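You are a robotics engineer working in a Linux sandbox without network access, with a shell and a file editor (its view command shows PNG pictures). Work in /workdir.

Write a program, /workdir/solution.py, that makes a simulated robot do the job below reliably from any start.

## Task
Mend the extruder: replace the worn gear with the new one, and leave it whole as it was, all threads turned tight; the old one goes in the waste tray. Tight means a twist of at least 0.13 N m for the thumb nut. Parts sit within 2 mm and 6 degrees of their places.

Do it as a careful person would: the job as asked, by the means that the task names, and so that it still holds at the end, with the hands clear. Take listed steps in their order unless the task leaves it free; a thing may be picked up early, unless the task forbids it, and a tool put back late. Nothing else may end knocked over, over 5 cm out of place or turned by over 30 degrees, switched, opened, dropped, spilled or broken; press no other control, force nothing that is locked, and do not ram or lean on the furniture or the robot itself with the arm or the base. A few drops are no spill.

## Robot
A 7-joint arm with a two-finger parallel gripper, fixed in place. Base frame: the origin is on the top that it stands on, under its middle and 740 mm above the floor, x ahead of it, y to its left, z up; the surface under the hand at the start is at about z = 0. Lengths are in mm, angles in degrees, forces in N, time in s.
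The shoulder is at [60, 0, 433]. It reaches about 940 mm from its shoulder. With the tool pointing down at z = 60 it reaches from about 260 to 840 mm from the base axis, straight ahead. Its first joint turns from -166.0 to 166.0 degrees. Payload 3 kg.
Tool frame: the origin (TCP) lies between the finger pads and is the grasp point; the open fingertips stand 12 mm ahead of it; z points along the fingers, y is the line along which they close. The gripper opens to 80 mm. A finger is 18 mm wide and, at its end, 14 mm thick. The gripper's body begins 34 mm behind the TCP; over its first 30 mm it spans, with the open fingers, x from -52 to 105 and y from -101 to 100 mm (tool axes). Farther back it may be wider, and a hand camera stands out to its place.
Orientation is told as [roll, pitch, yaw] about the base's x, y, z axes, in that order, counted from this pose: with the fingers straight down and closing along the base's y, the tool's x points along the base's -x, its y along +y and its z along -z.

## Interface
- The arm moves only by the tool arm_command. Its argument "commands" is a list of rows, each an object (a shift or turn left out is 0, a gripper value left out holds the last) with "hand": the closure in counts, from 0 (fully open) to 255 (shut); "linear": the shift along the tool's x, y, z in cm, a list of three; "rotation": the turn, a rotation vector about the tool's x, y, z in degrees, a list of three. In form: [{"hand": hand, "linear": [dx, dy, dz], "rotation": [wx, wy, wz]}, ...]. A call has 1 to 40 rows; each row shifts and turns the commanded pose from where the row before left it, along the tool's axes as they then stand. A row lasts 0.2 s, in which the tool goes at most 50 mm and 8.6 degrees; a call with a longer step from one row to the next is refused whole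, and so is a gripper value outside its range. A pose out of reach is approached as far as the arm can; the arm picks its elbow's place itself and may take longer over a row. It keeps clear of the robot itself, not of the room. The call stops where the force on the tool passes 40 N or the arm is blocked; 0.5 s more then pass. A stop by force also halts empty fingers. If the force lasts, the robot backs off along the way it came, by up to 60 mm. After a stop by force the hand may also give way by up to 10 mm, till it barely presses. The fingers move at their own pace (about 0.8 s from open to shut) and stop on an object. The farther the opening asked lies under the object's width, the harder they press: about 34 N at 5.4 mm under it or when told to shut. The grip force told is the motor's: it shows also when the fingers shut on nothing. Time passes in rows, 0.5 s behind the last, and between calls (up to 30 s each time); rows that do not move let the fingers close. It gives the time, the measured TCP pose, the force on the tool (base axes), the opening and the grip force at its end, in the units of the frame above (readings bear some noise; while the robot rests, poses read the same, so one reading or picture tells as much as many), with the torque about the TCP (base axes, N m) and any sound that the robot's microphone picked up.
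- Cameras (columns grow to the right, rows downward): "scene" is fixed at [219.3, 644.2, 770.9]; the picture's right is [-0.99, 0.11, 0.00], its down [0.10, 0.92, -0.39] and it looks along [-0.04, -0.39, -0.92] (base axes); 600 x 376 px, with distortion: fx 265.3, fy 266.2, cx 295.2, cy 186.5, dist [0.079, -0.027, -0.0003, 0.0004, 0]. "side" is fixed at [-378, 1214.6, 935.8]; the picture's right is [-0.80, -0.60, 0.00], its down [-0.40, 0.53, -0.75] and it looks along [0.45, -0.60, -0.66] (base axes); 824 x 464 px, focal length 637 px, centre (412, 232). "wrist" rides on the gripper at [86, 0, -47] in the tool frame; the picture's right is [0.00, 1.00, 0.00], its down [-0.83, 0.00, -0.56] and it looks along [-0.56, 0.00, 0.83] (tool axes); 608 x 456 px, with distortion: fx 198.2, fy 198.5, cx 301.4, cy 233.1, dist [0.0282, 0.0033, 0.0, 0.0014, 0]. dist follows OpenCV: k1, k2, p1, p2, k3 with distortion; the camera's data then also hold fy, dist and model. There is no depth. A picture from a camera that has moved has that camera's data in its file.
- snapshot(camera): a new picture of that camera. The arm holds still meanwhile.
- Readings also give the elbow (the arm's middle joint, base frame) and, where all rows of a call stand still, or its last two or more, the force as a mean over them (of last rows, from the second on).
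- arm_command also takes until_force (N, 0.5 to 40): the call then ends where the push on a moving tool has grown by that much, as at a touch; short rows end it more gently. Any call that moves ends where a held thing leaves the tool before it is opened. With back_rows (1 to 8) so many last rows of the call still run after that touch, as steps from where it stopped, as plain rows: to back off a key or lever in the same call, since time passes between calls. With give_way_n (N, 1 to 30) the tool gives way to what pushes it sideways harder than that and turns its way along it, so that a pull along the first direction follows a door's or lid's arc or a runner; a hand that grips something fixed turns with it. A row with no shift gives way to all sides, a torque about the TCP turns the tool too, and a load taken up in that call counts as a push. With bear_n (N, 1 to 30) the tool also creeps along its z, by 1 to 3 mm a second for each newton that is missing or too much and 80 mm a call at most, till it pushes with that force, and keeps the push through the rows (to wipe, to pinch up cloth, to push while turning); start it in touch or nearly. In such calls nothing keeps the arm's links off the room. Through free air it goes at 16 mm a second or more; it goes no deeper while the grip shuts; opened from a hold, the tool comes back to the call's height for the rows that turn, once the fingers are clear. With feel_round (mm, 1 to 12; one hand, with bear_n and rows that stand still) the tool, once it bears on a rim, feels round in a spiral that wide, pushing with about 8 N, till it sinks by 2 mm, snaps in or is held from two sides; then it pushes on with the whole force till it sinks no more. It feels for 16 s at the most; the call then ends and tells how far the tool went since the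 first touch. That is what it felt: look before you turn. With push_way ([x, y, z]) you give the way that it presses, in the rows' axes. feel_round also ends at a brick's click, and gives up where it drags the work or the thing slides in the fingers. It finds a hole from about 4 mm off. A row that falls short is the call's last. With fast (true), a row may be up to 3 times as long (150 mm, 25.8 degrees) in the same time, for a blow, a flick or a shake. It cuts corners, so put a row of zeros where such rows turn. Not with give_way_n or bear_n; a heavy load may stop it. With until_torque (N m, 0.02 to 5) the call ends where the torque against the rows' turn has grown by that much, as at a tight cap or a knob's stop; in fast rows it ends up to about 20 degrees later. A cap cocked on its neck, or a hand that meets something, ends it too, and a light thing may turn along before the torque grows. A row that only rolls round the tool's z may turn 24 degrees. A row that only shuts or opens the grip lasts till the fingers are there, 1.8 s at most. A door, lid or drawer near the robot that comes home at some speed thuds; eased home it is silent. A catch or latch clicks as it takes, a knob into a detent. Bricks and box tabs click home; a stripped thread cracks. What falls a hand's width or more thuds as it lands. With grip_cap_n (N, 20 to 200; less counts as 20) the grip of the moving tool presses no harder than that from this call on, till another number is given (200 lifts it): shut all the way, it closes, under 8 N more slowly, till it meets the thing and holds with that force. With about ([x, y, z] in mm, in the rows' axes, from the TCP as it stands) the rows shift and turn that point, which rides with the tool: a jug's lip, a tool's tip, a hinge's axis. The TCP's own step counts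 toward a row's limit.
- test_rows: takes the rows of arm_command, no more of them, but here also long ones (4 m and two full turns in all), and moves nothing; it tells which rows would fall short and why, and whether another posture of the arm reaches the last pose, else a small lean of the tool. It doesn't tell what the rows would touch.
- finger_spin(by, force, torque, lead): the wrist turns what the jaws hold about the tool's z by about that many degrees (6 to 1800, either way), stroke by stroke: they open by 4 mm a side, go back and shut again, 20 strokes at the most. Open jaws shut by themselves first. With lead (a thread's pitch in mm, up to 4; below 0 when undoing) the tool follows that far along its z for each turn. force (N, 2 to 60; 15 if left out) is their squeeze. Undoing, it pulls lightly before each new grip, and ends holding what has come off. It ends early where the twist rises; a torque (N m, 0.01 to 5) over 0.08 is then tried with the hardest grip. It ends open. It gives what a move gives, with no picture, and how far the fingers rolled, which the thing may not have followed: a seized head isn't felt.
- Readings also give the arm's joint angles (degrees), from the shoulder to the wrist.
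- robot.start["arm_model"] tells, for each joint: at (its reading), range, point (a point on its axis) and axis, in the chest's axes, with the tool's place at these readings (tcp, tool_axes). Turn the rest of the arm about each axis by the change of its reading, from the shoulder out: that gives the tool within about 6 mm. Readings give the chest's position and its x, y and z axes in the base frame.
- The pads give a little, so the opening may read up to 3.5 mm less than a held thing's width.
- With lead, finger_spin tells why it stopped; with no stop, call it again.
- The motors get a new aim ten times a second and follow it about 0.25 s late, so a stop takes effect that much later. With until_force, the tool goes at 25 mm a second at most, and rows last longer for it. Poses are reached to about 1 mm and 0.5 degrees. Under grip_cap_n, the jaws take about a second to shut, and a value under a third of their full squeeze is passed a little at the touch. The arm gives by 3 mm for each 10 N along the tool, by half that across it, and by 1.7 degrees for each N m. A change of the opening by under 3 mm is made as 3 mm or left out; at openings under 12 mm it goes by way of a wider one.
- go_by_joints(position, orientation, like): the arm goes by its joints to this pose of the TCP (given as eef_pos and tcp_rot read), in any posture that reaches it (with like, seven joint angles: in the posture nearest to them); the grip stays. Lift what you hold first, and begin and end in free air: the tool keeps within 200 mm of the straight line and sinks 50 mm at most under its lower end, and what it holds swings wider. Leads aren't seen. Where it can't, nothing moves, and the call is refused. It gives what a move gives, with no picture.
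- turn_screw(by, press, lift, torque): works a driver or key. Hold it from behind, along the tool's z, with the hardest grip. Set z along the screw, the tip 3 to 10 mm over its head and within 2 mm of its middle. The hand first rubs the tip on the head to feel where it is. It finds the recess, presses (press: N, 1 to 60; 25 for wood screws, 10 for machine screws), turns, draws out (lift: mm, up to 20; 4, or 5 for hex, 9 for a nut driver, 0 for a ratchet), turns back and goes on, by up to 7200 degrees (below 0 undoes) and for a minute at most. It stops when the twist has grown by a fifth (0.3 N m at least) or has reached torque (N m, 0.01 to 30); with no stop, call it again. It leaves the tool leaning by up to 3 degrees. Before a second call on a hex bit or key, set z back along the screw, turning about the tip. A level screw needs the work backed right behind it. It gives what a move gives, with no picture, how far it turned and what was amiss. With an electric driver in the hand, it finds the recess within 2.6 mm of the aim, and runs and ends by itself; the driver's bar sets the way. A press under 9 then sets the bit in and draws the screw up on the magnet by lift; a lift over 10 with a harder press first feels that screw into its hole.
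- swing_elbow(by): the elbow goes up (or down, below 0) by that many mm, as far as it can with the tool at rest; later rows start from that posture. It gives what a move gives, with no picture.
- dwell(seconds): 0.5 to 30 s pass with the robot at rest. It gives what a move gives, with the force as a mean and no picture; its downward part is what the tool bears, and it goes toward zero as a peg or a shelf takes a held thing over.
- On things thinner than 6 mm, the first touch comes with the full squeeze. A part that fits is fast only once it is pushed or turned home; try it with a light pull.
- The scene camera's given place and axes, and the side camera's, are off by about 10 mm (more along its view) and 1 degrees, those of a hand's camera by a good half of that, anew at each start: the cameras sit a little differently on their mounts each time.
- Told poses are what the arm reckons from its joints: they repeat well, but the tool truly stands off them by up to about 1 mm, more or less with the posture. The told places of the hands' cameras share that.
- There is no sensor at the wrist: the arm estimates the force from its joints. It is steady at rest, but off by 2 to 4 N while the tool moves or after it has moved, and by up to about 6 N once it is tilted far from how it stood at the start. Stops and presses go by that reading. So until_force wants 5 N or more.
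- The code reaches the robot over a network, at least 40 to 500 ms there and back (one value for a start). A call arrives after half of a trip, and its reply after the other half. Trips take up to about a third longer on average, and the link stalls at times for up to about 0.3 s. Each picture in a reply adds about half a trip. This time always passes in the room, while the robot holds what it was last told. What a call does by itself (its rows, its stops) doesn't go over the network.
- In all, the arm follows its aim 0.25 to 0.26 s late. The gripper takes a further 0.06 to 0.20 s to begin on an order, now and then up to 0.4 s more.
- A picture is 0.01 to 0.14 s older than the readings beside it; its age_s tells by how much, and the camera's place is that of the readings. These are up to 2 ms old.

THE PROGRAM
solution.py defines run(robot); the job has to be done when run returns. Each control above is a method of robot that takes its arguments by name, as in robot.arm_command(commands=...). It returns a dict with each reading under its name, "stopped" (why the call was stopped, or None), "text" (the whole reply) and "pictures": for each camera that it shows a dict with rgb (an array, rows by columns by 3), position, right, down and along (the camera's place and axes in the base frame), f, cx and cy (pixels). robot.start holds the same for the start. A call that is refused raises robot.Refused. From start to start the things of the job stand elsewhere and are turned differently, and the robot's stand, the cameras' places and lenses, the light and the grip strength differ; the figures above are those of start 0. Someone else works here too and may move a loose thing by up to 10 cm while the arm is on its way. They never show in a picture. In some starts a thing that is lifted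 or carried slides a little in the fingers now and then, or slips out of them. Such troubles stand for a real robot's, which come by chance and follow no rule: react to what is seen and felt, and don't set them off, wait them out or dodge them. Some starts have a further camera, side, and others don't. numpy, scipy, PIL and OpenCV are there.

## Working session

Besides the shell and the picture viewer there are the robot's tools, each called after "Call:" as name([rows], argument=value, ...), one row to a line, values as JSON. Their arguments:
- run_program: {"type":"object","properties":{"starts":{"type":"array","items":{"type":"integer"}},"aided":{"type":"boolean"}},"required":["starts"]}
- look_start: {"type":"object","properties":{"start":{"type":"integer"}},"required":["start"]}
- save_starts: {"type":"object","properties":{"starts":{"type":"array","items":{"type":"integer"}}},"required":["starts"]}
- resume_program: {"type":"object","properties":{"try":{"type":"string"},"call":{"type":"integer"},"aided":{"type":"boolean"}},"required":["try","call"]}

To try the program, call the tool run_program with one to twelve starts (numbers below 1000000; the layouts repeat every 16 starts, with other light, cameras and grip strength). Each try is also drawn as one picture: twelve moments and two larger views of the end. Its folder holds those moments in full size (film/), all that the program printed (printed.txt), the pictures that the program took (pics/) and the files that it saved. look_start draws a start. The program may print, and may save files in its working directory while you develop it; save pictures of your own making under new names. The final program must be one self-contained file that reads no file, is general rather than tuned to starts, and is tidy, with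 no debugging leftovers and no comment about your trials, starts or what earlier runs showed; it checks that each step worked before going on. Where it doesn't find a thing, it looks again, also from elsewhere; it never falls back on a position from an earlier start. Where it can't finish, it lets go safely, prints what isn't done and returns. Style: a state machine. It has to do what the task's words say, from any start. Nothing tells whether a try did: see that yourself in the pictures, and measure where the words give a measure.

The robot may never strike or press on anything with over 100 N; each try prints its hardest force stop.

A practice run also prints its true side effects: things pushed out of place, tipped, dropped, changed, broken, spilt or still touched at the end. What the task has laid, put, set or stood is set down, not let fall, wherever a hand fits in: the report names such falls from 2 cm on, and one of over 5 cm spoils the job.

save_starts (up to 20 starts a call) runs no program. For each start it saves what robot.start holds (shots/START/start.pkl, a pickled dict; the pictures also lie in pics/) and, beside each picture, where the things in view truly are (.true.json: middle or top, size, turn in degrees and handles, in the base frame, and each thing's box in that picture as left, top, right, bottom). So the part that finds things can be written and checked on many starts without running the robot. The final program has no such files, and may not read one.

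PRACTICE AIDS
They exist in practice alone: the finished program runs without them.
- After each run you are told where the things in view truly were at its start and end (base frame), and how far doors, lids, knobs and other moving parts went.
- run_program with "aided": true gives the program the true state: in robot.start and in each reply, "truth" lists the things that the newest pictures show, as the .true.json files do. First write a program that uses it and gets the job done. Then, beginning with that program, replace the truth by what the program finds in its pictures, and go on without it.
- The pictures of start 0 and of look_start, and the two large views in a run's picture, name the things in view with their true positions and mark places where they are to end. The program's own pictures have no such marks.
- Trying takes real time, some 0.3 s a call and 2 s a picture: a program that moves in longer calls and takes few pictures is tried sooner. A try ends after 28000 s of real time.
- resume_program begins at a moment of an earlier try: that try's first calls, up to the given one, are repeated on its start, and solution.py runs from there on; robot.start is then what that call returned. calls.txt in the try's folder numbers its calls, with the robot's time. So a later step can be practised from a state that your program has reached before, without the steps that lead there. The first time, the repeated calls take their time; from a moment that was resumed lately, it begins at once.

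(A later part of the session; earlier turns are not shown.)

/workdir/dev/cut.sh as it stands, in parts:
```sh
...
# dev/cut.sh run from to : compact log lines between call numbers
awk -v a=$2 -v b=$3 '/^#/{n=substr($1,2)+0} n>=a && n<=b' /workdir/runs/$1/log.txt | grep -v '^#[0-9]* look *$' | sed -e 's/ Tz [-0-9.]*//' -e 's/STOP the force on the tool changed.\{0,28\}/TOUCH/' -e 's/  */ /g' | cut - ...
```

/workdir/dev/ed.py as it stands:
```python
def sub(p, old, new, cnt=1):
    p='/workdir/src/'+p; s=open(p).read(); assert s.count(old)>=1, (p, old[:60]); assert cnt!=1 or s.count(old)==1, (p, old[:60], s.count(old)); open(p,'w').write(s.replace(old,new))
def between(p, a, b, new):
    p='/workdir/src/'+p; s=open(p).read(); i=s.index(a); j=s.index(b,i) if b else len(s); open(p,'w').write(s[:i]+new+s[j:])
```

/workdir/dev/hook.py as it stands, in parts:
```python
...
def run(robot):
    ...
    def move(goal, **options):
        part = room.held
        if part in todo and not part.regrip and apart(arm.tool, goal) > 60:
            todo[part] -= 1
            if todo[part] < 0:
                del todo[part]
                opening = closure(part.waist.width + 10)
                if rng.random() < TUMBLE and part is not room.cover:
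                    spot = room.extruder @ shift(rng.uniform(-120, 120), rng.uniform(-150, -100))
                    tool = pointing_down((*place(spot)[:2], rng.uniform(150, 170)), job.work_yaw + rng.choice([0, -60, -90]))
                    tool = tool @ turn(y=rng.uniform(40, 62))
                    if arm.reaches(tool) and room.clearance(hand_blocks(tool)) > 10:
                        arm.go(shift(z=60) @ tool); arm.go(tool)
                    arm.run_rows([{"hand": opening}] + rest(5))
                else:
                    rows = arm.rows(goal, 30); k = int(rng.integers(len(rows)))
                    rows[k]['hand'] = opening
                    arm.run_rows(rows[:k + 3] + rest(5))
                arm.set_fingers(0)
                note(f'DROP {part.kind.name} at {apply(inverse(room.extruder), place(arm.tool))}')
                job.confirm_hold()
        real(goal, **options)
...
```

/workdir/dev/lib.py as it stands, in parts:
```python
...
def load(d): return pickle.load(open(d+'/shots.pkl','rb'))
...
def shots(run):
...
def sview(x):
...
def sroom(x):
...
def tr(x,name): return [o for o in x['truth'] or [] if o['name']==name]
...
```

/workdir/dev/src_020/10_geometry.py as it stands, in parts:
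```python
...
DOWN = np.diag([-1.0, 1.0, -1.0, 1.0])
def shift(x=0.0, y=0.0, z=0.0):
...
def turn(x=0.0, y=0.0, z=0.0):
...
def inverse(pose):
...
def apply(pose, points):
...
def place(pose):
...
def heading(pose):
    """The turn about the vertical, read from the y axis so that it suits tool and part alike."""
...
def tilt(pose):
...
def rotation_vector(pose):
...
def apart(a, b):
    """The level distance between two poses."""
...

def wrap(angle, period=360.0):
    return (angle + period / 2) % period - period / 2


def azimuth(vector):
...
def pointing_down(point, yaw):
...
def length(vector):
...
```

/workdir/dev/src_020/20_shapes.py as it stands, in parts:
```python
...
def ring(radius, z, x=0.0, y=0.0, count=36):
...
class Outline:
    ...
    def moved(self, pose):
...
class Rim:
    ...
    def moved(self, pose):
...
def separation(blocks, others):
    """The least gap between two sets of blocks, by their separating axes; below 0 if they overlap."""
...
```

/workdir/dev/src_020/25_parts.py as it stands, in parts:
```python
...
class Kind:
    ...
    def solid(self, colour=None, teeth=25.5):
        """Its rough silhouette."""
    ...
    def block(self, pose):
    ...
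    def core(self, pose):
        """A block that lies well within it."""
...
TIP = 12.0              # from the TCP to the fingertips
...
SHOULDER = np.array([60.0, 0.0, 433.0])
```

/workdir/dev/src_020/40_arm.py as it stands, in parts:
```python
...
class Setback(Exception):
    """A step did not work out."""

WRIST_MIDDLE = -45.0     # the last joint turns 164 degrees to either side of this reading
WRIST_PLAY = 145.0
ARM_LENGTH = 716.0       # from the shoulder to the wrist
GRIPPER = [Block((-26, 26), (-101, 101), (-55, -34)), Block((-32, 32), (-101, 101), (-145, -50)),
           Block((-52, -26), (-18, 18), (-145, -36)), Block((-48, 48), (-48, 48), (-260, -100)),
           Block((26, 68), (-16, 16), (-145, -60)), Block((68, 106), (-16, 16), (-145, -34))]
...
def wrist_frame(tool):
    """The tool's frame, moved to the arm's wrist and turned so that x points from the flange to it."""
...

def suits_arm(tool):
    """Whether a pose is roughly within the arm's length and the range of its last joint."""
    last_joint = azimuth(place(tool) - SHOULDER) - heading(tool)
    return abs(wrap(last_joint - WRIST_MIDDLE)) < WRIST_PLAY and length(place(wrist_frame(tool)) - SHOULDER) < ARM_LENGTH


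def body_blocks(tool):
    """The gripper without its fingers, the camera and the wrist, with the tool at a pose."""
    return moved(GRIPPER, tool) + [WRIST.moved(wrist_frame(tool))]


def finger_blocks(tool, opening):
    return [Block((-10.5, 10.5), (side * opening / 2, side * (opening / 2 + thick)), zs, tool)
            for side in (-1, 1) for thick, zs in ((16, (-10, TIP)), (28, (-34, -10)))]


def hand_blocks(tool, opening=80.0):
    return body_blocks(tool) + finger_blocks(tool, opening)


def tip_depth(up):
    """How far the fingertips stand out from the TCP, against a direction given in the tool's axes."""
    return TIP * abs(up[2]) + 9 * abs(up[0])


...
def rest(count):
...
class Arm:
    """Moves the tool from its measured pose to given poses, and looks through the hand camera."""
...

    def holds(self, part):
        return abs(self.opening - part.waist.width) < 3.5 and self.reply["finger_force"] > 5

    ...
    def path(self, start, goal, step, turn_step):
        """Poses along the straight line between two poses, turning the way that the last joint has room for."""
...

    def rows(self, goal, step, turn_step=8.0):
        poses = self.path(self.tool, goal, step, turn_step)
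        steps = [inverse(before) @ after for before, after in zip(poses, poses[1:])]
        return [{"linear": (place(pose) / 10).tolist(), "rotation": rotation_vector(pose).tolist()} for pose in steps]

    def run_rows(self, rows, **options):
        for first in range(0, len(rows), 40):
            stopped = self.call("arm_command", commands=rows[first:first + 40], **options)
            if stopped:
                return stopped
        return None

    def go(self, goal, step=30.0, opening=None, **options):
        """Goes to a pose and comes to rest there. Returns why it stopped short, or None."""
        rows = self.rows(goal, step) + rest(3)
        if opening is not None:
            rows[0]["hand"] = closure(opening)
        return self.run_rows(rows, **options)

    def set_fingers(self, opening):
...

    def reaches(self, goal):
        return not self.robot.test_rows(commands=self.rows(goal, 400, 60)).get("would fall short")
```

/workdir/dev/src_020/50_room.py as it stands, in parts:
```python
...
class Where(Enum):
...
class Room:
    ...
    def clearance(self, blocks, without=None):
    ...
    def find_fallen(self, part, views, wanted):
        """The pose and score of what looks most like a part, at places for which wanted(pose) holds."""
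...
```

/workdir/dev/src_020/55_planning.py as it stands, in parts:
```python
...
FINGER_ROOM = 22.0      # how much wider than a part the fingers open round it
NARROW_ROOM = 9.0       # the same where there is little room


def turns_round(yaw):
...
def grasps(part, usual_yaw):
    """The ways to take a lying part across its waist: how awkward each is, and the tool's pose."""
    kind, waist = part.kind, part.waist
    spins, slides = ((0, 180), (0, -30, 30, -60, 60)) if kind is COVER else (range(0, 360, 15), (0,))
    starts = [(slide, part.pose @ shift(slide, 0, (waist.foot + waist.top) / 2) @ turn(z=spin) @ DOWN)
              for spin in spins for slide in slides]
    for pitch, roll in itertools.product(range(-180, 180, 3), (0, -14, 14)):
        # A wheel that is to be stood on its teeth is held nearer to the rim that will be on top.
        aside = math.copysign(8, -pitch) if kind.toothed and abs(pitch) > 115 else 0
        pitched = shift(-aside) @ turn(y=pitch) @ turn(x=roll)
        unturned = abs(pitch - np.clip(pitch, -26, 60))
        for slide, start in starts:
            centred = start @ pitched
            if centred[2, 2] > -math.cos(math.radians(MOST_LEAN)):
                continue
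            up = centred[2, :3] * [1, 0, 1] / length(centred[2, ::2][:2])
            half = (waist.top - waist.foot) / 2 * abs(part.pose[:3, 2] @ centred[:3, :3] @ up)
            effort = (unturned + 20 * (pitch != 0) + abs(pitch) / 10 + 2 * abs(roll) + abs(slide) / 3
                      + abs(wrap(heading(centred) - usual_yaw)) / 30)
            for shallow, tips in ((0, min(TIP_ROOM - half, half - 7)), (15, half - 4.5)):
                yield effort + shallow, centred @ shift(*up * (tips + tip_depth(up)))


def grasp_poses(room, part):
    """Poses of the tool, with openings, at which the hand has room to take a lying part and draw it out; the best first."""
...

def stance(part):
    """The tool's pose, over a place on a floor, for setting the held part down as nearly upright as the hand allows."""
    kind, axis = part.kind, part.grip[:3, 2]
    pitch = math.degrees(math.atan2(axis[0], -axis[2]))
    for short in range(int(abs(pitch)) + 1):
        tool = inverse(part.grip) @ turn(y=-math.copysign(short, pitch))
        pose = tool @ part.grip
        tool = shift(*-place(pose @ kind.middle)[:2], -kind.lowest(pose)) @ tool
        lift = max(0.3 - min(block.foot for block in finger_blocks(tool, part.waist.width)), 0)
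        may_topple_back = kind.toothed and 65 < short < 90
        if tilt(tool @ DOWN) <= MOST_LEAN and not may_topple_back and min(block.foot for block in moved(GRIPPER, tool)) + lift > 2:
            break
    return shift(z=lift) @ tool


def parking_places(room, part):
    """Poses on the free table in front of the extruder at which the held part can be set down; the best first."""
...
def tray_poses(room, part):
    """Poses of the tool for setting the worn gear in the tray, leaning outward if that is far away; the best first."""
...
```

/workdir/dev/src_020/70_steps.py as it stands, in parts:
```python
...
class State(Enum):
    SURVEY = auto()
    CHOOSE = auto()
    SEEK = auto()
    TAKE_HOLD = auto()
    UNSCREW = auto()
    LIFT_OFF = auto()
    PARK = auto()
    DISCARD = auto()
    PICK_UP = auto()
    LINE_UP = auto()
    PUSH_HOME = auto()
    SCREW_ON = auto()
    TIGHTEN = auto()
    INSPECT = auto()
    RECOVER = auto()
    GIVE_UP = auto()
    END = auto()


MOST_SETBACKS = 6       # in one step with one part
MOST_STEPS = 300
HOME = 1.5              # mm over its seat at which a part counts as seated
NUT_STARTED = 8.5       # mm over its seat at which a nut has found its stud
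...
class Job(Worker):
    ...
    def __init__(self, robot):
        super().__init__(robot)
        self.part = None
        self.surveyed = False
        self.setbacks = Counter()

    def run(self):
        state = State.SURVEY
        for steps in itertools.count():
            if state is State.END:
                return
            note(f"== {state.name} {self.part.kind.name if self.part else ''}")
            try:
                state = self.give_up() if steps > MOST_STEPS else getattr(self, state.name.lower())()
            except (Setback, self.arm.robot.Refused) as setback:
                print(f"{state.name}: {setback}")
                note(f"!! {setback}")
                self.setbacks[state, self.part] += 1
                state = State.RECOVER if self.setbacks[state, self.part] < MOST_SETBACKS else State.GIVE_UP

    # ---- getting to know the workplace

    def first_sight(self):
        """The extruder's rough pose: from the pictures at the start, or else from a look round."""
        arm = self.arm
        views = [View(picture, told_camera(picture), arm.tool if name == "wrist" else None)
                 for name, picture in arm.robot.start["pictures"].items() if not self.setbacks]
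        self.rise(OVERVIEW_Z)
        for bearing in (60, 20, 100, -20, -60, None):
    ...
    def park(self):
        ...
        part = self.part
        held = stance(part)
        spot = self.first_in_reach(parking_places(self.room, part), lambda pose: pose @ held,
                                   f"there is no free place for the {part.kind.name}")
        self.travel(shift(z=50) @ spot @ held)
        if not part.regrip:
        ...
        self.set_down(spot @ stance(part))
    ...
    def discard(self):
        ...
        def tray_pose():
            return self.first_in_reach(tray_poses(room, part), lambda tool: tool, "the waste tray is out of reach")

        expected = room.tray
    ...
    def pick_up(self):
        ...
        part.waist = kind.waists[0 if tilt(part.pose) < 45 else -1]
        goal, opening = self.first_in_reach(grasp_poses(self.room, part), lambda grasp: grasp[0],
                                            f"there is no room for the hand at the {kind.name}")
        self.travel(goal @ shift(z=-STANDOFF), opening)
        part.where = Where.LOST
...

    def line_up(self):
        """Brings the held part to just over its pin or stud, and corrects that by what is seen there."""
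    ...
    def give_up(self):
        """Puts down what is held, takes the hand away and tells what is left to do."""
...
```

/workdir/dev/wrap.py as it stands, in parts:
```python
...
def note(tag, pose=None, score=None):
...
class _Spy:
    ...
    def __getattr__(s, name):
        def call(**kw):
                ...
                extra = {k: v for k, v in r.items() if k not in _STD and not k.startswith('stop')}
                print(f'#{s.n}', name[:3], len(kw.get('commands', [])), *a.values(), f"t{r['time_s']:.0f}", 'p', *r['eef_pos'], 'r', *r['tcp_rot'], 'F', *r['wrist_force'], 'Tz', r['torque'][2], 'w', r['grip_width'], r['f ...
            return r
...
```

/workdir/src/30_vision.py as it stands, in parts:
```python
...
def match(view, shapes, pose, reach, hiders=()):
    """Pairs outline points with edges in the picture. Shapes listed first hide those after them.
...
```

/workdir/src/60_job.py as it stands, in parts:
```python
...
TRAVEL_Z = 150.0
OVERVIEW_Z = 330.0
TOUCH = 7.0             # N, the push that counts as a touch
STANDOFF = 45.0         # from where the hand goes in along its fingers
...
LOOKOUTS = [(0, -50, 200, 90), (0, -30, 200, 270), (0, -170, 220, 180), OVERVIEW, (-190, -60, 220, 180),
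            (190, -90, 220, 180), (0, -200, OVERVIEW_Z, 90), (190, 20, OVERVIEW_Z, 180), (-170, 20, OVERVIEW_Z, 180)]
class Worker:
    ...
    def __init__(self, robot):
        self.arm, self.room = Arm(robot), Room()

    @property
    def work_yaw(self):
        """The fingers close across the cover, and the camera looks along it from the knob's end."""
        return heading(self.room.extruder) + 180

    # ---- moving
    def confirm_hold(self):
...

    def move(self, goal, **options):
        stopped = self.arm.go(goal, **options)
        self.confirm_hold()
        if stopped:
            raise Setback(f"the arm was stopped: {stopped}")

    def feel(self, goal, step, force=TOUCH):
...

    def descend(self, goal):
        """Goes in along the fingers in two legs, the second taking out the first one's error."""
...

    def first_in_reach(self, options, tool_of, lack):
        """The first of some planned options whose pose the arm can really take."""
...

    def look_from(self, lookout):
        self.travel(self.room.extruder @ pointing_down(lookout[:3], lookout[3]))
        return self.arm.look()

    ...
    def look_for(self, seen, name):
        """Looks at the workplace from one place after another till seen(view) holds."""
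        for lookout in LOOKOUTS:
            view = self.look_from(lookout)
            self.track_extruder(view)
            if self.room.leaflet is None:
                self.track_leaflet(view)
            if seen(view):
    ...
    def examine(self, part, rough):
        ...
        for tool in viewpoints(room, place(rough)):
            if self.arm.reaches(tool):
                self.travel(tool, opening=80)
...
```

```bash
cd /workdir/dev; cat > t36.py <<'E'
# replay every examine of the given runs offline
from lib import *
import re,os
for run in sys.argv[2:]:
    S=shots(run); looks=[]
    for line in open(f'../runs/{run}/log.txt'):
        m=re.match(r'#(\d+) look',line)
        if m: looks.append(int(m[1]))
        if 'glimpse' in line: looks=[]
        if 'examined' in line and sys.argv[1] in line and looks:
            x=S[looks[-1]]; r=sroom(x); name=line.split('examined ')[1].split(' tilt')[0]
            part=[p for p in r.parts if p.kind.name==name and p.where is Where.LOST][0]
            views=[sview(S[n]) for n in looks]; rough=shift(*np.mean([place(v.tool) for v in views],0))
            t0=time.time(); pose,score=r.find_fallen(part,views,lambda s: apart(s,rough)<20+part.kind.size[0]/2)
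            c=place(pose@part.kind.middle); ts=tr(x,name); t=min(ts,key=lambda o:length(np.array(o['centre'])-c)) if ts else None
            print(run,looks[-1],name,'was',line.split()[-1],f'now {score:.2f} tilt {tilt(pose):.0f}','true',t and t['tilt'],t and c-t['centre'],f'{time.time()-t0:.0f}s')
E
python3 t36.py worn 021_start1 021_start2 021_start5; sed -n '614,626p;766,790p' ../runs/021_start1/log.txt | grep -v -e 'test {' -e '    track' | sed -e 's/ Tz [-0-9.]*//' -e 's/STOP the force on the tool changed.\{0,28\}/TOUCH/' -e 's/  */ /g' | cut -c1-150
```

```text
021_start1 174 worn gear was 0.0 now 0.85 tilt 0 true 0 [ 1.26 -0.47 -0.  ] 1s
021_start1 224 worn gear was 0.41 now 0.84 tilt 0 true 0 [ 0.76 -0.86  0.  ] 1s
021_start1 248 worn gear was 0.36 now 0.85 tilt 0 true 0 [ 0.94 -0.78  0.  ] 1s
021_start1 273 worn gear was 0.43 now 0.85 tilt 0 true 0 [ 0.63 -0.89  0.  ] 1s
021_start1 306 worn gear was 0.51 now 0.84 tilt 0 true 0 [ 0.98 -0.65  0.  ] 1s
021_start1 332 worn gear was 0.63 now 0.85 tilt 0 true 0 [ 0.35 -0.21  0.  ] 1s
021_start1 363 worn gear was 0.73 now 0.87 tilt 0 true 0 [0.13 0.49 0.  ] 1s
021_start2 174 worn gear was 0.8 now 0.84 tilt 0 true 0 [ 0.14 -0.11  0.  ] 1s
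021_start5 386 worn gear was 0.79 now 0.79 tilt 113 true 112 [1.06 0.48 0.07] 4s
 examined new gear tilt 180 local [ -18.59 -233.89 10.58] [348.22 348.34 10.7 ] -28.3 0.89
 true tilt 180 local [ -18.2 -233.8 10.88] -> FALLEN
== CHOOSE new gear
== PICK_UP new gear
#420 arm 5 t1148 p 348.7 348.4 149.9 r 0.0 0.1 -129.9 F 2.3 -0.7 -0.9 w 80.0 0.1 
#421 arm 32 t1155 p 338.3 342.0 150.6 r 0.0 -26.9 31.6 F 2.4 0.1 -0.6 w 58.0 0.1 
#422 arm 6 15 t1158 p 338.5 341.8 96.1 r 0.0 -26.9 31.5 F 0.2 -0.1 -1.6 w 58.0 0.0 {'out of reach, approached as far as the arm can': 'row 2 (row 2: j
#423 arm 18 10 t1159 p 340.2 343.4 89.6 r -0.3 -26.5 31.7 F 0.1 -1.1 -0.9 w 58.0 0.1 {'out of reach, approached as far as the arm can': 'row 2 (row 2:
#424 arm 17 10 t1160 p 341.6 344.9 84.7 r -0.4 -26.5 31.8 F 0.4 -0.4 -0.8 w 58.0 0.0 {'out of reach, approached as far as the arm can': 'row 2 (row 2:
#425 arm 3 t1162 p 341.6 344.9 84.6 r -0.4 -26.5 31.7 F 0.4 -0.4 -0.8 w 0.0 23.1 
!! the fingers did not close on the new gear
== RECOVER new gear
 examined new gear tilt 180 local [ -18.48 -234.04 10.58] [348.03 348.38 10.7 ] -21.8 0.9
 true tilt 180 local [ -18.2 -233.8 10.88] -> FALLEN
== CHOOSE new gear
== PICK_UP new gear
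#536 arm 5 t1370 p 336.3 340.7 149.7 r -0.1 0.2 -129.0 F 1.4 -0.2 -1.4 w 80.0 0.0 
#537 arm 31 t1376 p 338.0 341.1 149.3 r 0.1 -27.1 38.6 F 2.6 -1.1 -1.9 w 58.0 0.0 
#538 arm 6 15 t1381 p 339.2 340.7 63.6 r 0.1 -27.1 38.0 F 0.7 -0.8 -1.2 w 58.0 0.0 
#539 arm 11 10 t1384 p 352.0 352.3 27.7 r -0.2 -26.7 38.2 F 0.4 -0.8 -0.5 w 58.0 0.0 
#540 arm 5 10 t1386 p 354.5 352.5 23.2 r 0.1 -27.1 38.0 F 0.8 0.3 -0.5 w 58.0 0.0 
#541 arm 3 t1387 p 354.5 352.6 23.2 r 0.1 -27.1 38.0 F 0.7 0.4 -0.3 w 50.0 38.2 
 grip new gear [ 7.54 0. -2.17] lean [-138.39 -85.28] yaw -56.9 1
#542 arm 15 12 t1391 p 338.2 341.8 62.6 r 0.1 -27.1 38.0 F 1.8 -1.4 -2.2 w 50.0 37.7 new[(332,337,50,104,180)]
== CHOOSE new gear
== PARK new gear
#544 arm 6 t1393 p 338.2 341.5 149.9 r 0.1 -27.1 38.0 F 1.5 -0.1 -2.5 w 50.0 38.0 new[(332,337,138,104,180)]
#545 arm 24 t1399 p 246.0 170.3 150.4 r -0.4 50.7 -44.9 F 2.7 -0.7 1.2 w 50.0 38.3 new[(236,180,156,40,102)]
#546 arm 6 15 t1404 p 245.0 170.4 69.9 r 0.3 51.0 -44.7 F 2.4 -2.1 1.7 w 50.0 37.5 new[(235,180,75,40,102)]
 stance lean 51 part 102 z 20.1
#547 arm 11 7.0 t1406 p 245.2 170.6 33.4 r -0.4 50.8 -45.2 F 1.7 -2.2 2.2 w 50.0 37.1 new[(236,180,39,40,102)]
#548 arm 25 7.0 t1410 p 245.8 169.4 19.6 r -0.4 50.8 -45.2 F 1.6 -1.0 2.8 w 50.0 38.2 STOP stopped in row 17: the force on the tool changed by as much
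#549 arm 3 t1412 p 245.8 169.5 19.6 r -0.4 50.8 -45.2 F 1.2 -0.9 1.8 w 71.0 0.0 new[(208,211,11,21,180)]
#550 arm 5 t1414 p 270.4 144.9 48.4 r -0.4 50.8 -45.2 F 1.7 -0.6 -0.7 w 71.0 0.0 
#551 arm 4 t1415 p 270.4 144.8 69.6 r -0.4 50.8 -45.2 F 1.8 -0.3 0.8 w 71.0 0.1 
```

```bash
cd /workdir; grep -h 'out of reach' runs/02*/log.txt | cut -c1-420 | head -4; grep -c 'out of reach' runs/0[12]*/log.txt | grep -v ':0'; grep -h '^#41[89] \|^#420 ' runs/021_start1/log.txt | cut -c1-300; sed -n '419,423p' runs/021_start1/calls.txt | cut -c1-250
```

```text
#180 arm 16 t674 p 306.1 103.8 221.8 r 0.0 0.0 45.1 F 1.5 -0.5 -0.3 Tz -0.1 w 80.0 0.0  {'out of reach, approached as far as the arm can': "row 13 (row 13: the arm would meet the robot's body; short by 5.0 mm and 0.0 degrees)"} 
#181 arm 4 t675 p 306.3 104.2 222.0 r 0.0 0.1 45.1 F 1.6 -0.7 -0.2 Tz -0.11 w 80.0 0.0  {'out of reach, approached as far as the arm can': "row 1 (row 1: the arm would meet the robot's body; short by 4.0 mm and 0.0 degrees)"} 
#183 arm 15 t677 p 306.2 104.2 222.0 r 0.0 0.1 45.1 F 1.7 -0.6 -0.1 Tz -0.13 w 80.0 0.0  {'out of reach, approached as far as the arm can': "row 1 (row 1: the arm would meet the robot's body; short by 20.0 mm and 7.0 degrees)"} 
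#184 arm 15 t678 p 306.2 104.2 222.0 r 0.0 0.1 45.1 F 1.6 -0.6 -0.1 Tz -0.12 w 80.0 0.1  {'out of reach, approached as far as the arm can': "row 1 (row 1: the arm would meet the robot's body; short by 20.0 mm and 7.0 degrees)"} 
runs/013_start5/log.txt:1
runs/019_start1/log.txt:6
runs/021_start1/log.txt:46
runs/021_start5/log.txt:3
#418 look 
#419 test {'every row is in reach': ''}
#420 arm 5 t1148 p 348.7 348.4 149.9 r 0.0 0.1 -129.9 F 2.3 -0.7 -0.9 Tz 0.01 w 80.0 0.1   
419 1146.5 s test_rows
420 1148.2 s arm_command
421 1155.3 s arm_command
422 1158.2 s arm_command
423 1159.2 s arm_command
```

```bash
cd /workdir; for r in 013_start5 019_start1 021_start1 021_start5; do echo == $r; grep -h 'out of reach' runs/$r/log.txt | sed -e 's/ F .*(row [0-9]*://' -e 's/ arm.* p / /' | cut -c1-150 | awk '{k=$9 $10 $11 $12 $13 $14 int($2/30) int($3/30); if (!(s[k]++)) print}'; done; python3 - <<'E'
import pickle
s=pickle.load(open('/workdir/shots/0/start.pkl','rb'))
import numpy as np
m=s['arm_model']
for k,v in m.items(): print(k,v)
E
```

```text
== 013_start5
#121 285.4 87.8 141.1 r 0.0 0.1 -0.2 the arm would meet the robot's body; short by 8.0 mm and 0.0 degrees)"} new[(285,88,127,94,0)]
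== 019_start1
#42 305.8 -17.7 173.0 r 0.2 -0.2 1.0 joint 4 at its end (1 is at the shoulder); short by 24.0 mm and 4.0 degrees)'} 
#48 301.3 -31.2 167.1 r -0.1 0.3 -3.1 joint 4 at its end (1 is at the shoulder); short by 6.0 mm and 4.0 degrees)'} 
#49 298.8 -36.5 165.2 r 0.0 0.3 -8.6 joint 4 at its end (1 is at the shoulder); short by 3.0 mm and 2.0 degrees)'} 
== 021_start1
#180 306.1 103.8 221.8 r 0.0 0.0 45.1 the arm would meet the robot's body; short by 5.0 mm and 0.0 degrees)"} 
#422 338.5 341.8 96.1 r 0.0 -26.9 31.5 joint 6 at its end (1 is at the shoulder); short by 3.0 mm and 0.0 degrees)'} 
#623 250.0 221.3 148.8 r 0.6 27.7 -20.3 joint 5, 6 at its end (1 is at the shoulder); short by 12.0 mm and 6.0 degrees)'} new[(236,226,148,-134,125)]
#625 245.4 201.6 103.2 r 0.9 36.2 -24.2 joint 5, 6 at its end (1 is at the shoulder); short by 4.0 mm and 1.0 degrees)'} new[(232,208,105,-134,117)]
#894 264.2 238.5 165.8 r -0.4 -0.2 91.1 the arm would meet the robot's body; short by 27.0 mm and 5.0 degrees)", 'hardest press of base, trunk or arm 
#918 257.4 202.0 150.4 r -0.3 30.9 129.7 the arm would meet the robot's body; short by 0.0 mm and 3.0 degrees)", 'hardest press of base, trunk or arm 
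== 021_start5
#195 322.0 333.9 110.6 r 0.2 -23.9 48.2 joint 6 at its end (1 is at the shoulder); short by 6.0 mm and 0.0 degrees)'} 
at [53.52, -11.09, 47.66, 136.71, 10.51, 51.28, 94.01]
range [[-164.0, 164.0], [-99.0, 99.0], [-164.0, 164.0], [6.0, 174.0], [-164.0, 164.0], [-33.0, 179.0], [-209.0, 119.0]]
point [[60.0, 0.0, 0.0], [60.0, 0.0, 0.0], [23.9, -48.9, 310.1], [7.3, 31.2, 320.8], [-32.4, 379.7, 143.9], [-32.4, 379.7, 143.9], [-38.5, 467.4, 36.9]]
axis [[0.0, 0.0, 1.0], [-0.8041, 0.5945, 0.0], [-0.1143, -0.1547, 0.9813], [-0.9728, -0.1828, -0.1422], [-0.0548, 0.7783, -0.6255], [-0.9975, -0.0701, 0.0002], [-0.0002, 0.0, -1.0]]
slides [False, False, False, False, False, False, False]
tcp [-38.6, 467.4, -63.1]
tool_axes [[-1.0, -0.0002, 0.0002], [-0.0002, 1.0, 0.0], [-0.0002, 0.0, -1.0]]
```

```bash
cd /workdir; grep -l 'hardest press' runs/*/log.txt; grep -n 'hardest press' runs/021_start1/log.txt | head -2 | cut -c1-520; n=$(grep -n 'hardest press' runs/021_start1/log.txt | head -1 | cut -d: -f1); sed -n "$((n-14)),$((n-1))p" runs/021_start1/log.txt | cut -c1-230; grep -n -e '^!!' -e examined -e 'stance lean' -e 'grip new' runs/021_start1/log.txt | tail -22 | cut -c1-120; tail -5 runs/021_start1/printed.txt
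```

```text
runs/021_start1/log.txt
887:#626 arm 40 7.0 t1581 p 243.3 192.4 74.3 r 1.8 40.2 -25.5 F 2.8 -0.6 0.7 Tz -0.01 w 50.0 37.8 STOP stopped in row 34: the arm was blocked (forearm on something {'the forearm leant on something, up to 46 N': '', 'hardest press of base, trunk or arm so far': '46 N'} new[(230,199,77,-133,113)]
888:#627 arm 3 t1583 p 243.4 192.5 74.5 r 1.6 40.3 -25.8 F 2.3 -0.4 0.7 Tz -0.06 w 71.0 0.0  {'the forearm leant on something, up to 40 N': '', 'hardest press of base, trunk or arm so far': '46 N'} new[(221,204,11,-154,180)]
#616 arm 6 15 t1556 p 259.3 342.5 63.0 r 0.2 -27.0 3.0 F 1.2 -0.8 -0.1 Tz 0.0 w 71.5 0.1   
#617 arm 11 10 t1558 p 278.0 343.2 27.5 r 0.2 -27.0 3.0 F 1.4 0.6 0.1 Tz -0.07 w 71.5 0.0   
#618 arm 4 10 t1560 p 279.6 343.7 23.3 r -0.3 -26.9 3.2 F 0.9 -0.8 -2.0 Tz -0.06 w 71.5 0.0   
#619 arm 3 t1562 p 279.6 343.7 23.2 r -0.3 -26.9 3.2 F 0.9 -0.8 -1.9 Tz -0.06 w 50.0 38.3   
    grip new gear [ 7.68  0.   -2.21] lean [  37.49 -149.07] yaw -166.7 1
#620 arm 15 12 t1565 p 259.6 342.9 63.6 r 0.2 -27.0 3.0 F 1.4 -0.7 -2.8 Tz -0.15 w 50.0 38.1   new[(252,342,51,-124,179)]
== CHOOSE new gear
== PARK new gear
#621 test {'every row is in reach': ''}
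#622 arm 6 t1567 p 258.7 343.0 150.3 r 0.2 -27.0 3.0 F 1.1 0.1 -3.6 Tz -0.05 w 50.0 37.9   new[(251,342,138,-124,179)]
#623 arm 17 t1570 p 250.0 221.3 148.8 r 0.6 27.7 -20.3 F 1.1 0.4 0.7 Tz -0.29 w 50.0 37.8  {'out of reach, approached as far as the arm can': 'row 11 (row 11: joint 5, 6 at its end (1 is at the shoulder); short by 12.0 mm and 6.0 
#624 arm 7 15 t1571 p 248.7 213.5 135.4 r 0.7 30.7 -21.6 F 1.1 -0.8 0.7 Tz -0.09 w 50.0 38.2  {'out of reach, approached as far as the arm can': 'row 1 (row 1: joint 5, 6 at its end (1 is at the shoulder); short by 8.0 mm and 2.0 
    stance lean 50 part 103 z 20.0
#625 arm 26 7.0 t1574 p 245.4 201.6 103.2 r 0.9 36.2 -24.2 F 1.4 0.6 2.3 Tz 0.21 w 50.0 37.3  {'out of reach, approached as far as the arm can': 'row 8 (row 8: joint 5, 6 at its end (1 is at the shoulder); short by 4.0 mm and 1.0 
934:    stance lean 51 part 102 z 20.3
964:    examined new gear tilt 180 local [  43.05 -276.77   10.58] [274.34 334.89  10.7 ] 10.5 0.85
975:    grip new gear [ 8.36  0.   -2.67] lean [  37.44 -149.11] yaw 13.3 1
983:    stance lean 50 part 103 z 19.2
1009:    examined new gear tilt 0 local [ 473.95 -235.08   10.88] [ 0.  0. 11.] -0.0 0.0
1069:    examined new gear tilt 0 local [ 475.01 -236.     10.7 ] [ 0.  0. 11.] -0.0 0.0
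1070:!! the new gear was not found
1094:    examined new gear tilt 0 local [ 475.01 -236.     10.7 ] [ 0.  0. 11.] -0.0 0.0
1154:    examined new gear tilt 0 local [ 474.81 -235.57   10.62] [ 0.  0. 11.] -0.0 0.0
1155:!! the new gear was not found
1179:    examined new gear tilt 0 local [ 474.81 -235.57   10.62] [ 0.  0. 11.] -0.0 0.0
1207:    examined new gear tilt 0 local [ 474.69 -235.05   10.87] [ 0.  0. 11.] -0.0 0.0
1243:    examined new gear tilt 0 local [ 475.26 -234.69   10.6 ] [ 0.  0. 11.] -0.0 0.0
1244:!! the new gear was not found
1254:    examined new gear tilt 0 local [ 475.26 -234.69   10.6 ] [ 0.  0. 11.] -0.0 0.0
1270:    examined new gear tilt 12 local [ 188.19 -296.19   13.44] [158.57 246.39  13.97] 157.3 0.87
1280:    grip new gear [-18.78   0.    20.29] lean [  3.66 -44.94] yaw 129.4 1
1288:    stance lean 45 part 0 z 27.6
1310:    examined new gear tilt 180 local [ 179.72 -191.92   10.17] [238.47 178.87  10.7 ] -62.6 0.79
1326:!! the fingers did not close on the new gear
1342:    examined new gear tilt 180 local [ 184.11 -190.53   10.17] [236.36 174.78  10.7 ] 12.1 0.81
1359:!! the fingers did not close on the new gear
Not done: the feed knob is not fitted.
Not done: the thumb nut is not fitted.
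Not done: the thumb nut is not fitted.
Not done: the gear cover is not fitted.
Not done: the new gear is not fitted.
```

```bash
cd /workdir/dev; python3 - <<'E'
from ed import *
# ---- arm
between('40_arm.py','WRIST_MIDDLE = ','GRIPPER = ','''WRIST_MIDDLE = -45.0     # the last joint turns 164 degrees to either side of this reading
WRIST_PLAY = 145.0
UPPER_ARM, FOREARM, FOREARM_KINK = 327.0, 393.0, 12.0
TURNING_RADIUS = 340.0   # nearer to the robot than this, the hand cannot turn freely
''')
between('40_arm.py','def suits_arm','def body_blocks','''def suits_arm(tool):
    """Whether a pose is within the arm's length and the last joint's range, and a lean does not bend the wrist backward."""
    last_joint = azimuth(place(tool) - SHOULDER) - heading(tool)
    to_wrist = place(wrist_frame(tool)) - SHOULDER
    reach = length(to_wrist)
    if abs(wrap(last_joint - WRIST_MIDDLE)) > WRIST_PLAY or not 120 < reach < UPPER_ARM + FOREARM - 4:
        return False
    at_wrist = math.acos((reach ** 2 + FOREARM ** 2 - UPPER_ARM ** 2) / (2 * reach * FOREARM))
    forearm_slope = math.degrees(at_wrist - math.asin(to_wrist[2] / reach)) + FOREARM_KINK
    tool_slope = azimuth((tool[:2, 2] @ to_wrist[:2] / length(to_wrist[:2]), -tool[2, 2]))
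    return tilt(tool @ DOWN) < 5 or tool_slope > forearm_slope + 5


def ascent(tool, height):
    """The corners of the way up from a pose: out along leaning fingers, straight up, and away from the robot."""
    if place(tool)[2] < 45 and tilt(tool @ DOWN) > 25:
        tool = tool @ shift(z=-45)
    way = (place(tool) - SHOULDER) * [1, 1, 0]
    if length(way) > TURNING_RADIUS or height < 125:
        return [tool, lifted(tool, height)]
    return [tool, lifted(tool, 125), shift(*way * (TURNING_RADIUS / length(way) - 1)) @ lifted(tool, height)]


''')
between('40_arm.py','    def rows(self','    def run_rows','''    def rows(self, goals, step, turn_step=8.0):
        poses = [self.tool]
        for goal in goals:
            poses += self.path(poses[-1], goal, step, turn_step)[1:]
        steps = [inverse(before) @ after for before, after in zip(poses, poses[1:])]
        return [{"linear": (place(pose) / 10).tolist(), "rotation": rotation_vector(pose).tolist()} for pose in steps]

''')
sub('40_arm.py','''            if stopped:
                return stopped
        return None''','''            if stopped or self.fell_short:
                return stopped
        return None''')
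sub('40_arm.py','''    def holds(self, part):''','''    @property
    def fell_short(self):
        return any(key.startswith("out of reach") for key in self.reply)

    def holds(self, part):''')
sub('40_arm.py','rows = self.rows(goal, step) + rest(3)','rows = self.rows([goal], step) + rest(3)')
between('40_arm.py','    def reaches(',None,'''    def reaches(self, goals):
        return not self.robot.test_rows(commands=self.rows(goals, 400, 45)).get("would fall short")


''')
sub('10_geometry.py','''def wrap(angle''','''def alike(a, b, distance, angle):
    return length(place(a) - place(b)) < distance and length(rotation_vector(inverse(a) @ b)) < angle


def lifted(pose, height):
    """The same pose, raised to a height if it is lower."""
    return shift(z=max(height - place(pose)[2], 0)) @ pose


def wrap(angle''')
# ---- planning
sub('55_planning.py','aside = math.copysign(8, -pitch)','aside = math.copysign(8, pitch)')
sub('55_planning.py','def stance(part):','''def nudges(room, part):
    """Poses of the shut fingers, behind a hemmed-in part or on top of it, with strokes that move it toward the open."""
    kind, obstacles = part.kind, room.obstacles(without=part)
    middle = place(part.pose @ kind.middle)
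    corners = np.vstack([apply(part.pose, shape.corners) for shape in kind.solid()]) - middle
    top = np.array([0, 0, corners[:, 2].max()])

    def freedom(way):
        return separation([kind.block(shift(*way * STROKE) @ part.pose)], [block for block in obstacles if block.top > 15])

    for way in sorted(ring(1, 0, count=12), key=freedom, reverse=True):
        along = [shift(*way * STROKE * share) for share in (0.25, 0.5, 0.75, 1)]
        if freedom(way) < freedom(0 * way) + 10 or separation([kind.core(step @ part.pose) for step in along], obstacles) < 0:
            continue
        behind = way * ((corners @ way).min() - 18)
        for spot, pitch, roll, yaw in itertools.product((behind - [0, 0, 3], behind + top - [0, 0, 5], top + [0, 0, 1]),
                                                        (0, 20, -20, 40, 55), (0, -14, 14), range(0, 360, 30)):
            tool = pointing_down(middle + spot, heading(room.extruder) + yaw) @ turn(y=pitch) @ turn(x=roll) @ shift(z=-TIP)
            tool = shift(z=(middle + spot)[2] - min(block.foot for block in finger_blocks(tool, 0))) @ tool
            hand = hand_blocks(tool, 0)
            if (suits_arm(tool) and room.clearance(hand, without=part) > 2.5 and separation(hand, [kind.core(part.pose)]) > 3
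                    and room.clearance([block.moved(step) for block in hand for step in along], without=part) > 2.5):
                yield tool, way * STROKE


def stance(part):''')
sub('55_planning.py','''NARROW_ROOM = 9.0       # the same where there is little room
''','''NARROW_ROOM = 9.0       # the same where there is little room
STROKE = 55.0           # how far the fingers go when they push a part along
''')
# ---- worker
between('60_job.py','    def move(self','    def descend(','''    def attempt(self, goal, **options):
        """Moves toward a pose. Returns why the arm was stopped on the way, or None."""
        stopped = self.arm.go(goal, **options)
        self.confirm_hold()
        if self.arm.fell_short and not alike(self.arm.tool, goal, 9, 4):
            raise Setback("the arm does not reach that far")
        return stopped

    def move(self, goal, **options):
        stopped = self.attempt(goal, **options)
        if stopped:
            raise Setback(f"the arm was stopped: {stopped}")

    def feel(self, goal, step, force=TOUCH):
        """Moves gently; returns whether something was met on the way."""
        return bool(self.attempt(goal, step=step, until_force=force))

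    def follow(self, corners, opening=None):
        for corner in corners:
            if not alike(self.arm.tool, corner, 3, 2):
                sinking = place(corner)[2] < min(place(self.arm.tool)[2], TRAVEL_Z) - 5
                widen = opening if place(self.arm.tool)[2] > TRAVEL_Z - 5 else None
                self.move(corner, opening=widen, until_force=15 if sinking else None)
        if opening is not None and abs(self.arm.opening - opening) > 3:
            self.arm.set_fingers(opening)

    def rise(self, height):
        self.follow(ascent(self.arm.tool, height))

    def way_is_clear(self, start, goal):
        part, tools = self.room.held, self.arm.path(start, goal, 25, 15)
        load = [part.kind.block(tool @ part.grip) for tool in tools if part]
        return self.room.clearance(load + [block for tool in tools for block in hand_blocks(tool)]) > 10

    def route(self, goal):
        """The corners of the way to a pose in free air: up, across at a height that clears everything, and down."""
        start = self.arm.tool
        if alike(lifted(start, OVERVIEW_Z), lifted(goal, OVERVIEW_Z), 12, 10):
            return [goal]
        lowest = max(TRAVEL_Z, min(place(start)[2], place(goal)[2]))
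        for height in np.append(np.arange(lowest, OVERVIEW_Z, 30), OVERVIEW_Z):
            up, down = ascent(start, height), ascent(goal, height)[::-1]
            if self.way_is_clear(up[-1], down[0]):
                break
        return up + down + [goal]

    def travel(self, goal, opening=None):
        self.follow(self.route(goal), opening)

    def can_reach(self, tool):
        """Whether the arm can go in to a pose along its fingers, by the way that it would take."""
        return self.arm.reaches(self.route(tool @ shift(z=-STANDOFF)) + [tool])

''')
between('60_job.py','    def first_in_reach','    def look_from','''    def first_in_reach(self, options, tool_of):
        """The first of some planned options that has not gone wrong before and that the arm can really take, or None."""
        fresh = (option for option in options if not any(alike(tool_of(option), tool, 15, 25) for tool in self.misses))
        for option in itertools.islice(fresh, 40):
            if self.can_reach(tool_of(option)):
                self.aims.append(tool_of(option))
                return option
        return None

''')
sub('60_job.py','''        self.arm, self.room = Arm(robot), Room()
''','''        self.arm, self.room = Arm(robot), Room()
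        self.aims = []         # the poses planned in the present step
        self.misses = []       # those of steps that went wrong
''')
sub('60_job.py','''        for lookout in LOOKOUTS:
            view = self.look_from(lookout)
''','''        for lookout in LOOKOUTS:
            if not self.can_reach(self.lookout_pose(lookout)):
                continue
            view = self.look_from(lookout)
''')
sub('60_job.py','''    def look_from(self, lookout):
        self.travel(self.room.extruder @ pointing_down(lookout[:3], lookout[3]))
''','''    def lookout_pose(self, lookout):
        return self.room.extruder @ pointing_down(lookout[:3], lookout[3])

    def look_from(self, lookout):
        self.travel(self.lookout_pose(lookout))
''')
sub('60_job.py','if self.arm.reaches(tool):','if self.can_reach(tool):')
# ---- steps
sub('70_steps.py','''    PICK_UP = auto()
''','''    PICK_UP = auto()
    NUDGE = auto()
''')
sub('70_steps.py','MOST_STEPS = 300\n','MOST_VISITS = 16        # to one step with one part\n')
between('70_steps.py','    def run(self):','    # ---- getting to know','''    def run(self):
        state = State.SURVEY
        while state is not State.END:
            step = state, self.part
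            note(f"== {state.name} {self.part.kind.name if self.part else ''}")
            self.aims = []
            self.visits[step] += state is not State.CHOOSE
            try:
                state = self.give_up() if self.visits[step] > MOST_VISITS else getattr(self, state.name.lower())()
            except (Setback, self.arm.robot.Refused) as setback:
                print(f"{state.name}: {setback}")
                note(f"!! {setback}")
                self.setbacks[step] += 1
                self.misses += self.aims
                state = State.RECOVER if self.setbacks[step] < MOST_SETBACKS else State.GIVE_UP

''')
sub('70_steps.py','self.setbacks = Counter()','self.visits, self.setbacks = Counter(), Counter()')
sub('70_steps.py','''        spot = self.first_in_reach(parking_places(self.room, part), lambda pose: pose @ held,
                                   f"there is no free place for the {part.kind.name}")
''','''        spot = self.first_in_reach(parking_places(self.room, part), lambda pose: pose @ held)
        if spot is None:
            raise Setback(f"there is no free place for the {part.kind.name}")
''')
sub('70_steps.py','''            return self.first_in_reach(tray_poses(room, part), lambda tool: tool, "the waste tray is out of reach")
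''','''            tool = self.first_in_reach(tray_poses(room, part), lambda tool: tool)
            if tool is None:
                raise Setback("the waste tray is out of reach")
            return tool
''')
sub('70_steps.py','''        goal, opening = self.first_in_reach(grasp_poses(self.room, part), lambda grasp: grasp[0],
                                            f"there is no room for the hand at the {kind.name}")
''','''        grasp = self.first_in_reach(grasp_poses(self.room, part), lambda option: option[0])
        if grasp is None:
            return State.NUDGE
        goal, opening = grasp
''')
sub('70_steps.py','''    def line_up(self):''','''    def nudge(self):
        """Pushes or draws a part out of a corner in which the fingers cannot take it."""
        part = self.part
        nudge = self.first_in_reach(nudges(self.room, part), lambda option: option[0])
        part.where = Where.LOST
        if nudge is None:
            raise Setback(f"there is no room for the hand at the {part.kind.name}")
        tool, stroke = nudge
        note(f"    nudge lean {tilt(tool @ DOWN):.0f} at {apply(inverse(self.room.extruder), place(tool))} by {self.room.extruder[:3, :3].T @ stroke}")
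        self.travel(tool @ shift(z=-STANDOFF), opening=0)
        if not self.feel(tool, step=3) and place(tool)[2] > place(part.pose @ part.kind.middle)[2] + TIP + 7:
            self.feel(shift(z=-7) @ tool, step=1)
        self.feel(shift(*stroke) @ self.arm.tool, step=3, force=15)
        self.move(self.arm.tool @ shift(z=-STANDOFF))
        self.rise(TRAVEL_Z)
        self.arm.set_fingers(80)
        return State.CHOOSE

    def line_up(self):''')
E
sed -i "s/'w', r\['grip_width'\], r\['finger_force'\],/'w', r['grip_width'], r['finger_force'], 'J', *[int(r['joint angles'][k]) for k in (2, 4, 5)],/" wrap.py; sed -i 's/arm.rows(goal, 30)/arm.rows([goal], 30)/; s/arm.reaches(tool)/arm.reaches([tool])/' hook.py; grep -n "test {'would" ../runs/02*/log.txt | head -2 | cut -c1-400; cat t30.py
```

```text
../runs/021_start1/log.txt:519:#348 test {'would fall short': 'row 5 (row 5: joint 7 at its end (1 is at the shoulder); short by 0.0 mm and 6.0 degrees; another posture of the arm reaches the last pose)'}
../runs/021_start1/log.txt:830:#581 test {'would fall short': "row 1, 2, 3, 4, 5 (row 1: the arm would meet the robot's body; short by 1.0 mm and 3.0 degrees; another posture of the arm reaches the last pose)"}
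from lib import *
S=shots('018_start21'); x=S[sorted(S)[6]]; room=sroom(x)
for p in room.parts: p.where=Where.SEAT
room.new.where=Where.LOST
def cover_map(part,att,xs,ys):
    for y in ys:
        row=''
        for X in xs:
            z=7.8 if abs(X)<110 and abs(y)<60 else 0
            part.pose=level(room.extruder)@shift(X,y,z)@att; part.where=Where.FALLEN
            part.waist=part.kind.waists[0 if tilt(part.pose)<45 else -1]
            if room.clearance([part.kind.core(part.pose)],without=part)<2: row+='   # '; continue
            g=next(grasp_poses(room,part),None)
            if g is None: row+='   X '; continue
            rel=inverse(g[0])@part.pose; a=rel[:3,2]
            row+='%4.0f%s'%(math.degrees(math.atan2(a[0],-a[2])),'r' if abs(a[1])>.1 else ' ')
        print('%5d'%y,row)
if __name__=='__main__':
    t0=time.time(); print(); room.knob.where=Where.LOST
    cover_map(room.nuts[0],np.eye(4),(-100,-75,-50,-25,0,25,50,85),(-35,-50,-75,-100,-130)); print(time.time()-t0)
```

```bash
cd /workdir/dev; python3 - <<'E'
from ed import *
sub('55_planning.py','''    """Poses of the shut fingers, behind a hemmed-in part or on top of it, with strokes that move it toward the open."""''',
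'''    """Ways to move a hemmed-in part toward the open with shut fingers, behind it or on top of it; the best first.

    Each is a pose of the tool, how far to press down from there, and the stroke that follows.
    """''')
sub('55_planning.py','''        for spot, pitch, roll, yaw in itertools.product((behind - [0, 0, 3], behind + top - [0, 0, 5], top + [0, 0, 1]),
                                                        (0, 20, -20, 40, 55), (0, -14, 14), range(0, 360, 30)):
''','''        spots = [(behind - [0, 0, 3], 0), (behind + top - [0, 0, 5], 0), (top + [0, 0, 3], 10)]
        for (spot, press), pitch, roll, yaw in itertools.product(spots, (0, 20, -20, 40, 55), (0, -14, 14), range(0, 360, 30)):
''')
sub('55_planning.py','yield tool, way * STROKE','yield tool, press, way * STROKE')
sub('70_steps.py','tool, stroke = nudge','tool, press, stroke = nudge')
sub('70_steps.py','''        if not self.feel(tool, step=3) and place(tool)[2] > place(part.pose @ part.kind.middle)[2] + TIP + 7:
            self.feel(shift(z=-7) @ tool, step=1)
''','''        if not self.feel(tool, step=3) and press:
            self.feel(shift(z=-press) @ tool, step=1)
''')
sub('70_steps.py','note(f"    nudge lean','note(f"    nudge press {press} lean')
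E
cat > t37.py <<'E'
from lib import *
for run,name in (('021_start2','thumb nut'),('021_start5','worn gear')):
    S=shots(run); looks=sorted(S)[-4:]; x=S[looks[-1]]; r=sroom(x)
    part=[p for p in r.parts if p.kind.name==name and p.where is Where.LOST][0]
    views=[sview(S[n]) for n in looks]; rough=shift(*np.mean([place(v.tool) for v in views],0))
    part.pose,score=r.find_fallen(part,views,lambda s: apart(s,rough)<20+part.kind.size[0]/2); part.where=Where.FALLEN; part.waist=part.kind.waists[-1]
    print(run,score,tilt(part.pose),'axis',r.extruder[:3,:3].T@part.pose[:3,2])
    t0=time.time(); print('grasp',next(grasp_poses(r,part),None) is not None,time.time()-t0)
    t0=time.time()
    for tool,press,stroke in itertools.islice(nudges(r,part),3):
        L=inverse(r.extruder)@tool; print('  ',place(L),'z',L[:3,2],'y',L[:3,1],press,r.extruder[:3,:3].T@stroke,f'{time.time()-t0:.1f}s')
E
python3 t37.py
```

```text
021_start2 0.6867469879518072 89.99999999999999 axis [-0.11  0.99  0.  ]
grasp False 1.2941656112670898
   [-65.12 -46.52  48.14] z [ 0.    0.64 -0.77] y [ 1. -0.  0.] 10 [-27.59 -47.58   0.  ] 0.2s
   [-68.02 -46.29  50.83] z [ 0.24  0.62 -0.74] y [ 0.97 -0.16  0.19] 10 [-27.59 -47.58   0.  ] 0.2s
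   [-66.34 -46.74  50.83] z [ 0.1   0.66 -0.74] y [ 0.92 -0.35 -0.19] 10 [-27.59 -47.58   0.  ] 0.2s
021_start5 0.7900471454196507 112.80305183657788 axis [-0.38  0.84 -0.39]
grasp True 0.9007525444030762
   [-29.73 -79.79  72.9 ] z [ 0.24  0.33 -0.91] y [ 0.97 -0.08  0.23] 10 [-14.49 -53.06   0.  ] 0.2s
   [-27.35 -80.7   72.9 ] z [ 0.04  0.41 -0.91] y [0.88 0.41 0.23] 10 [-14.49 -53.06   0.  ] 0.2s
   [-28.82 -80.31  72.9 ] z [ 0.17  0.38 -0.91] y [ 0.56 -0.8  -0.23] 10 [-14.49 -53.06   0.  ] 0.2s
```

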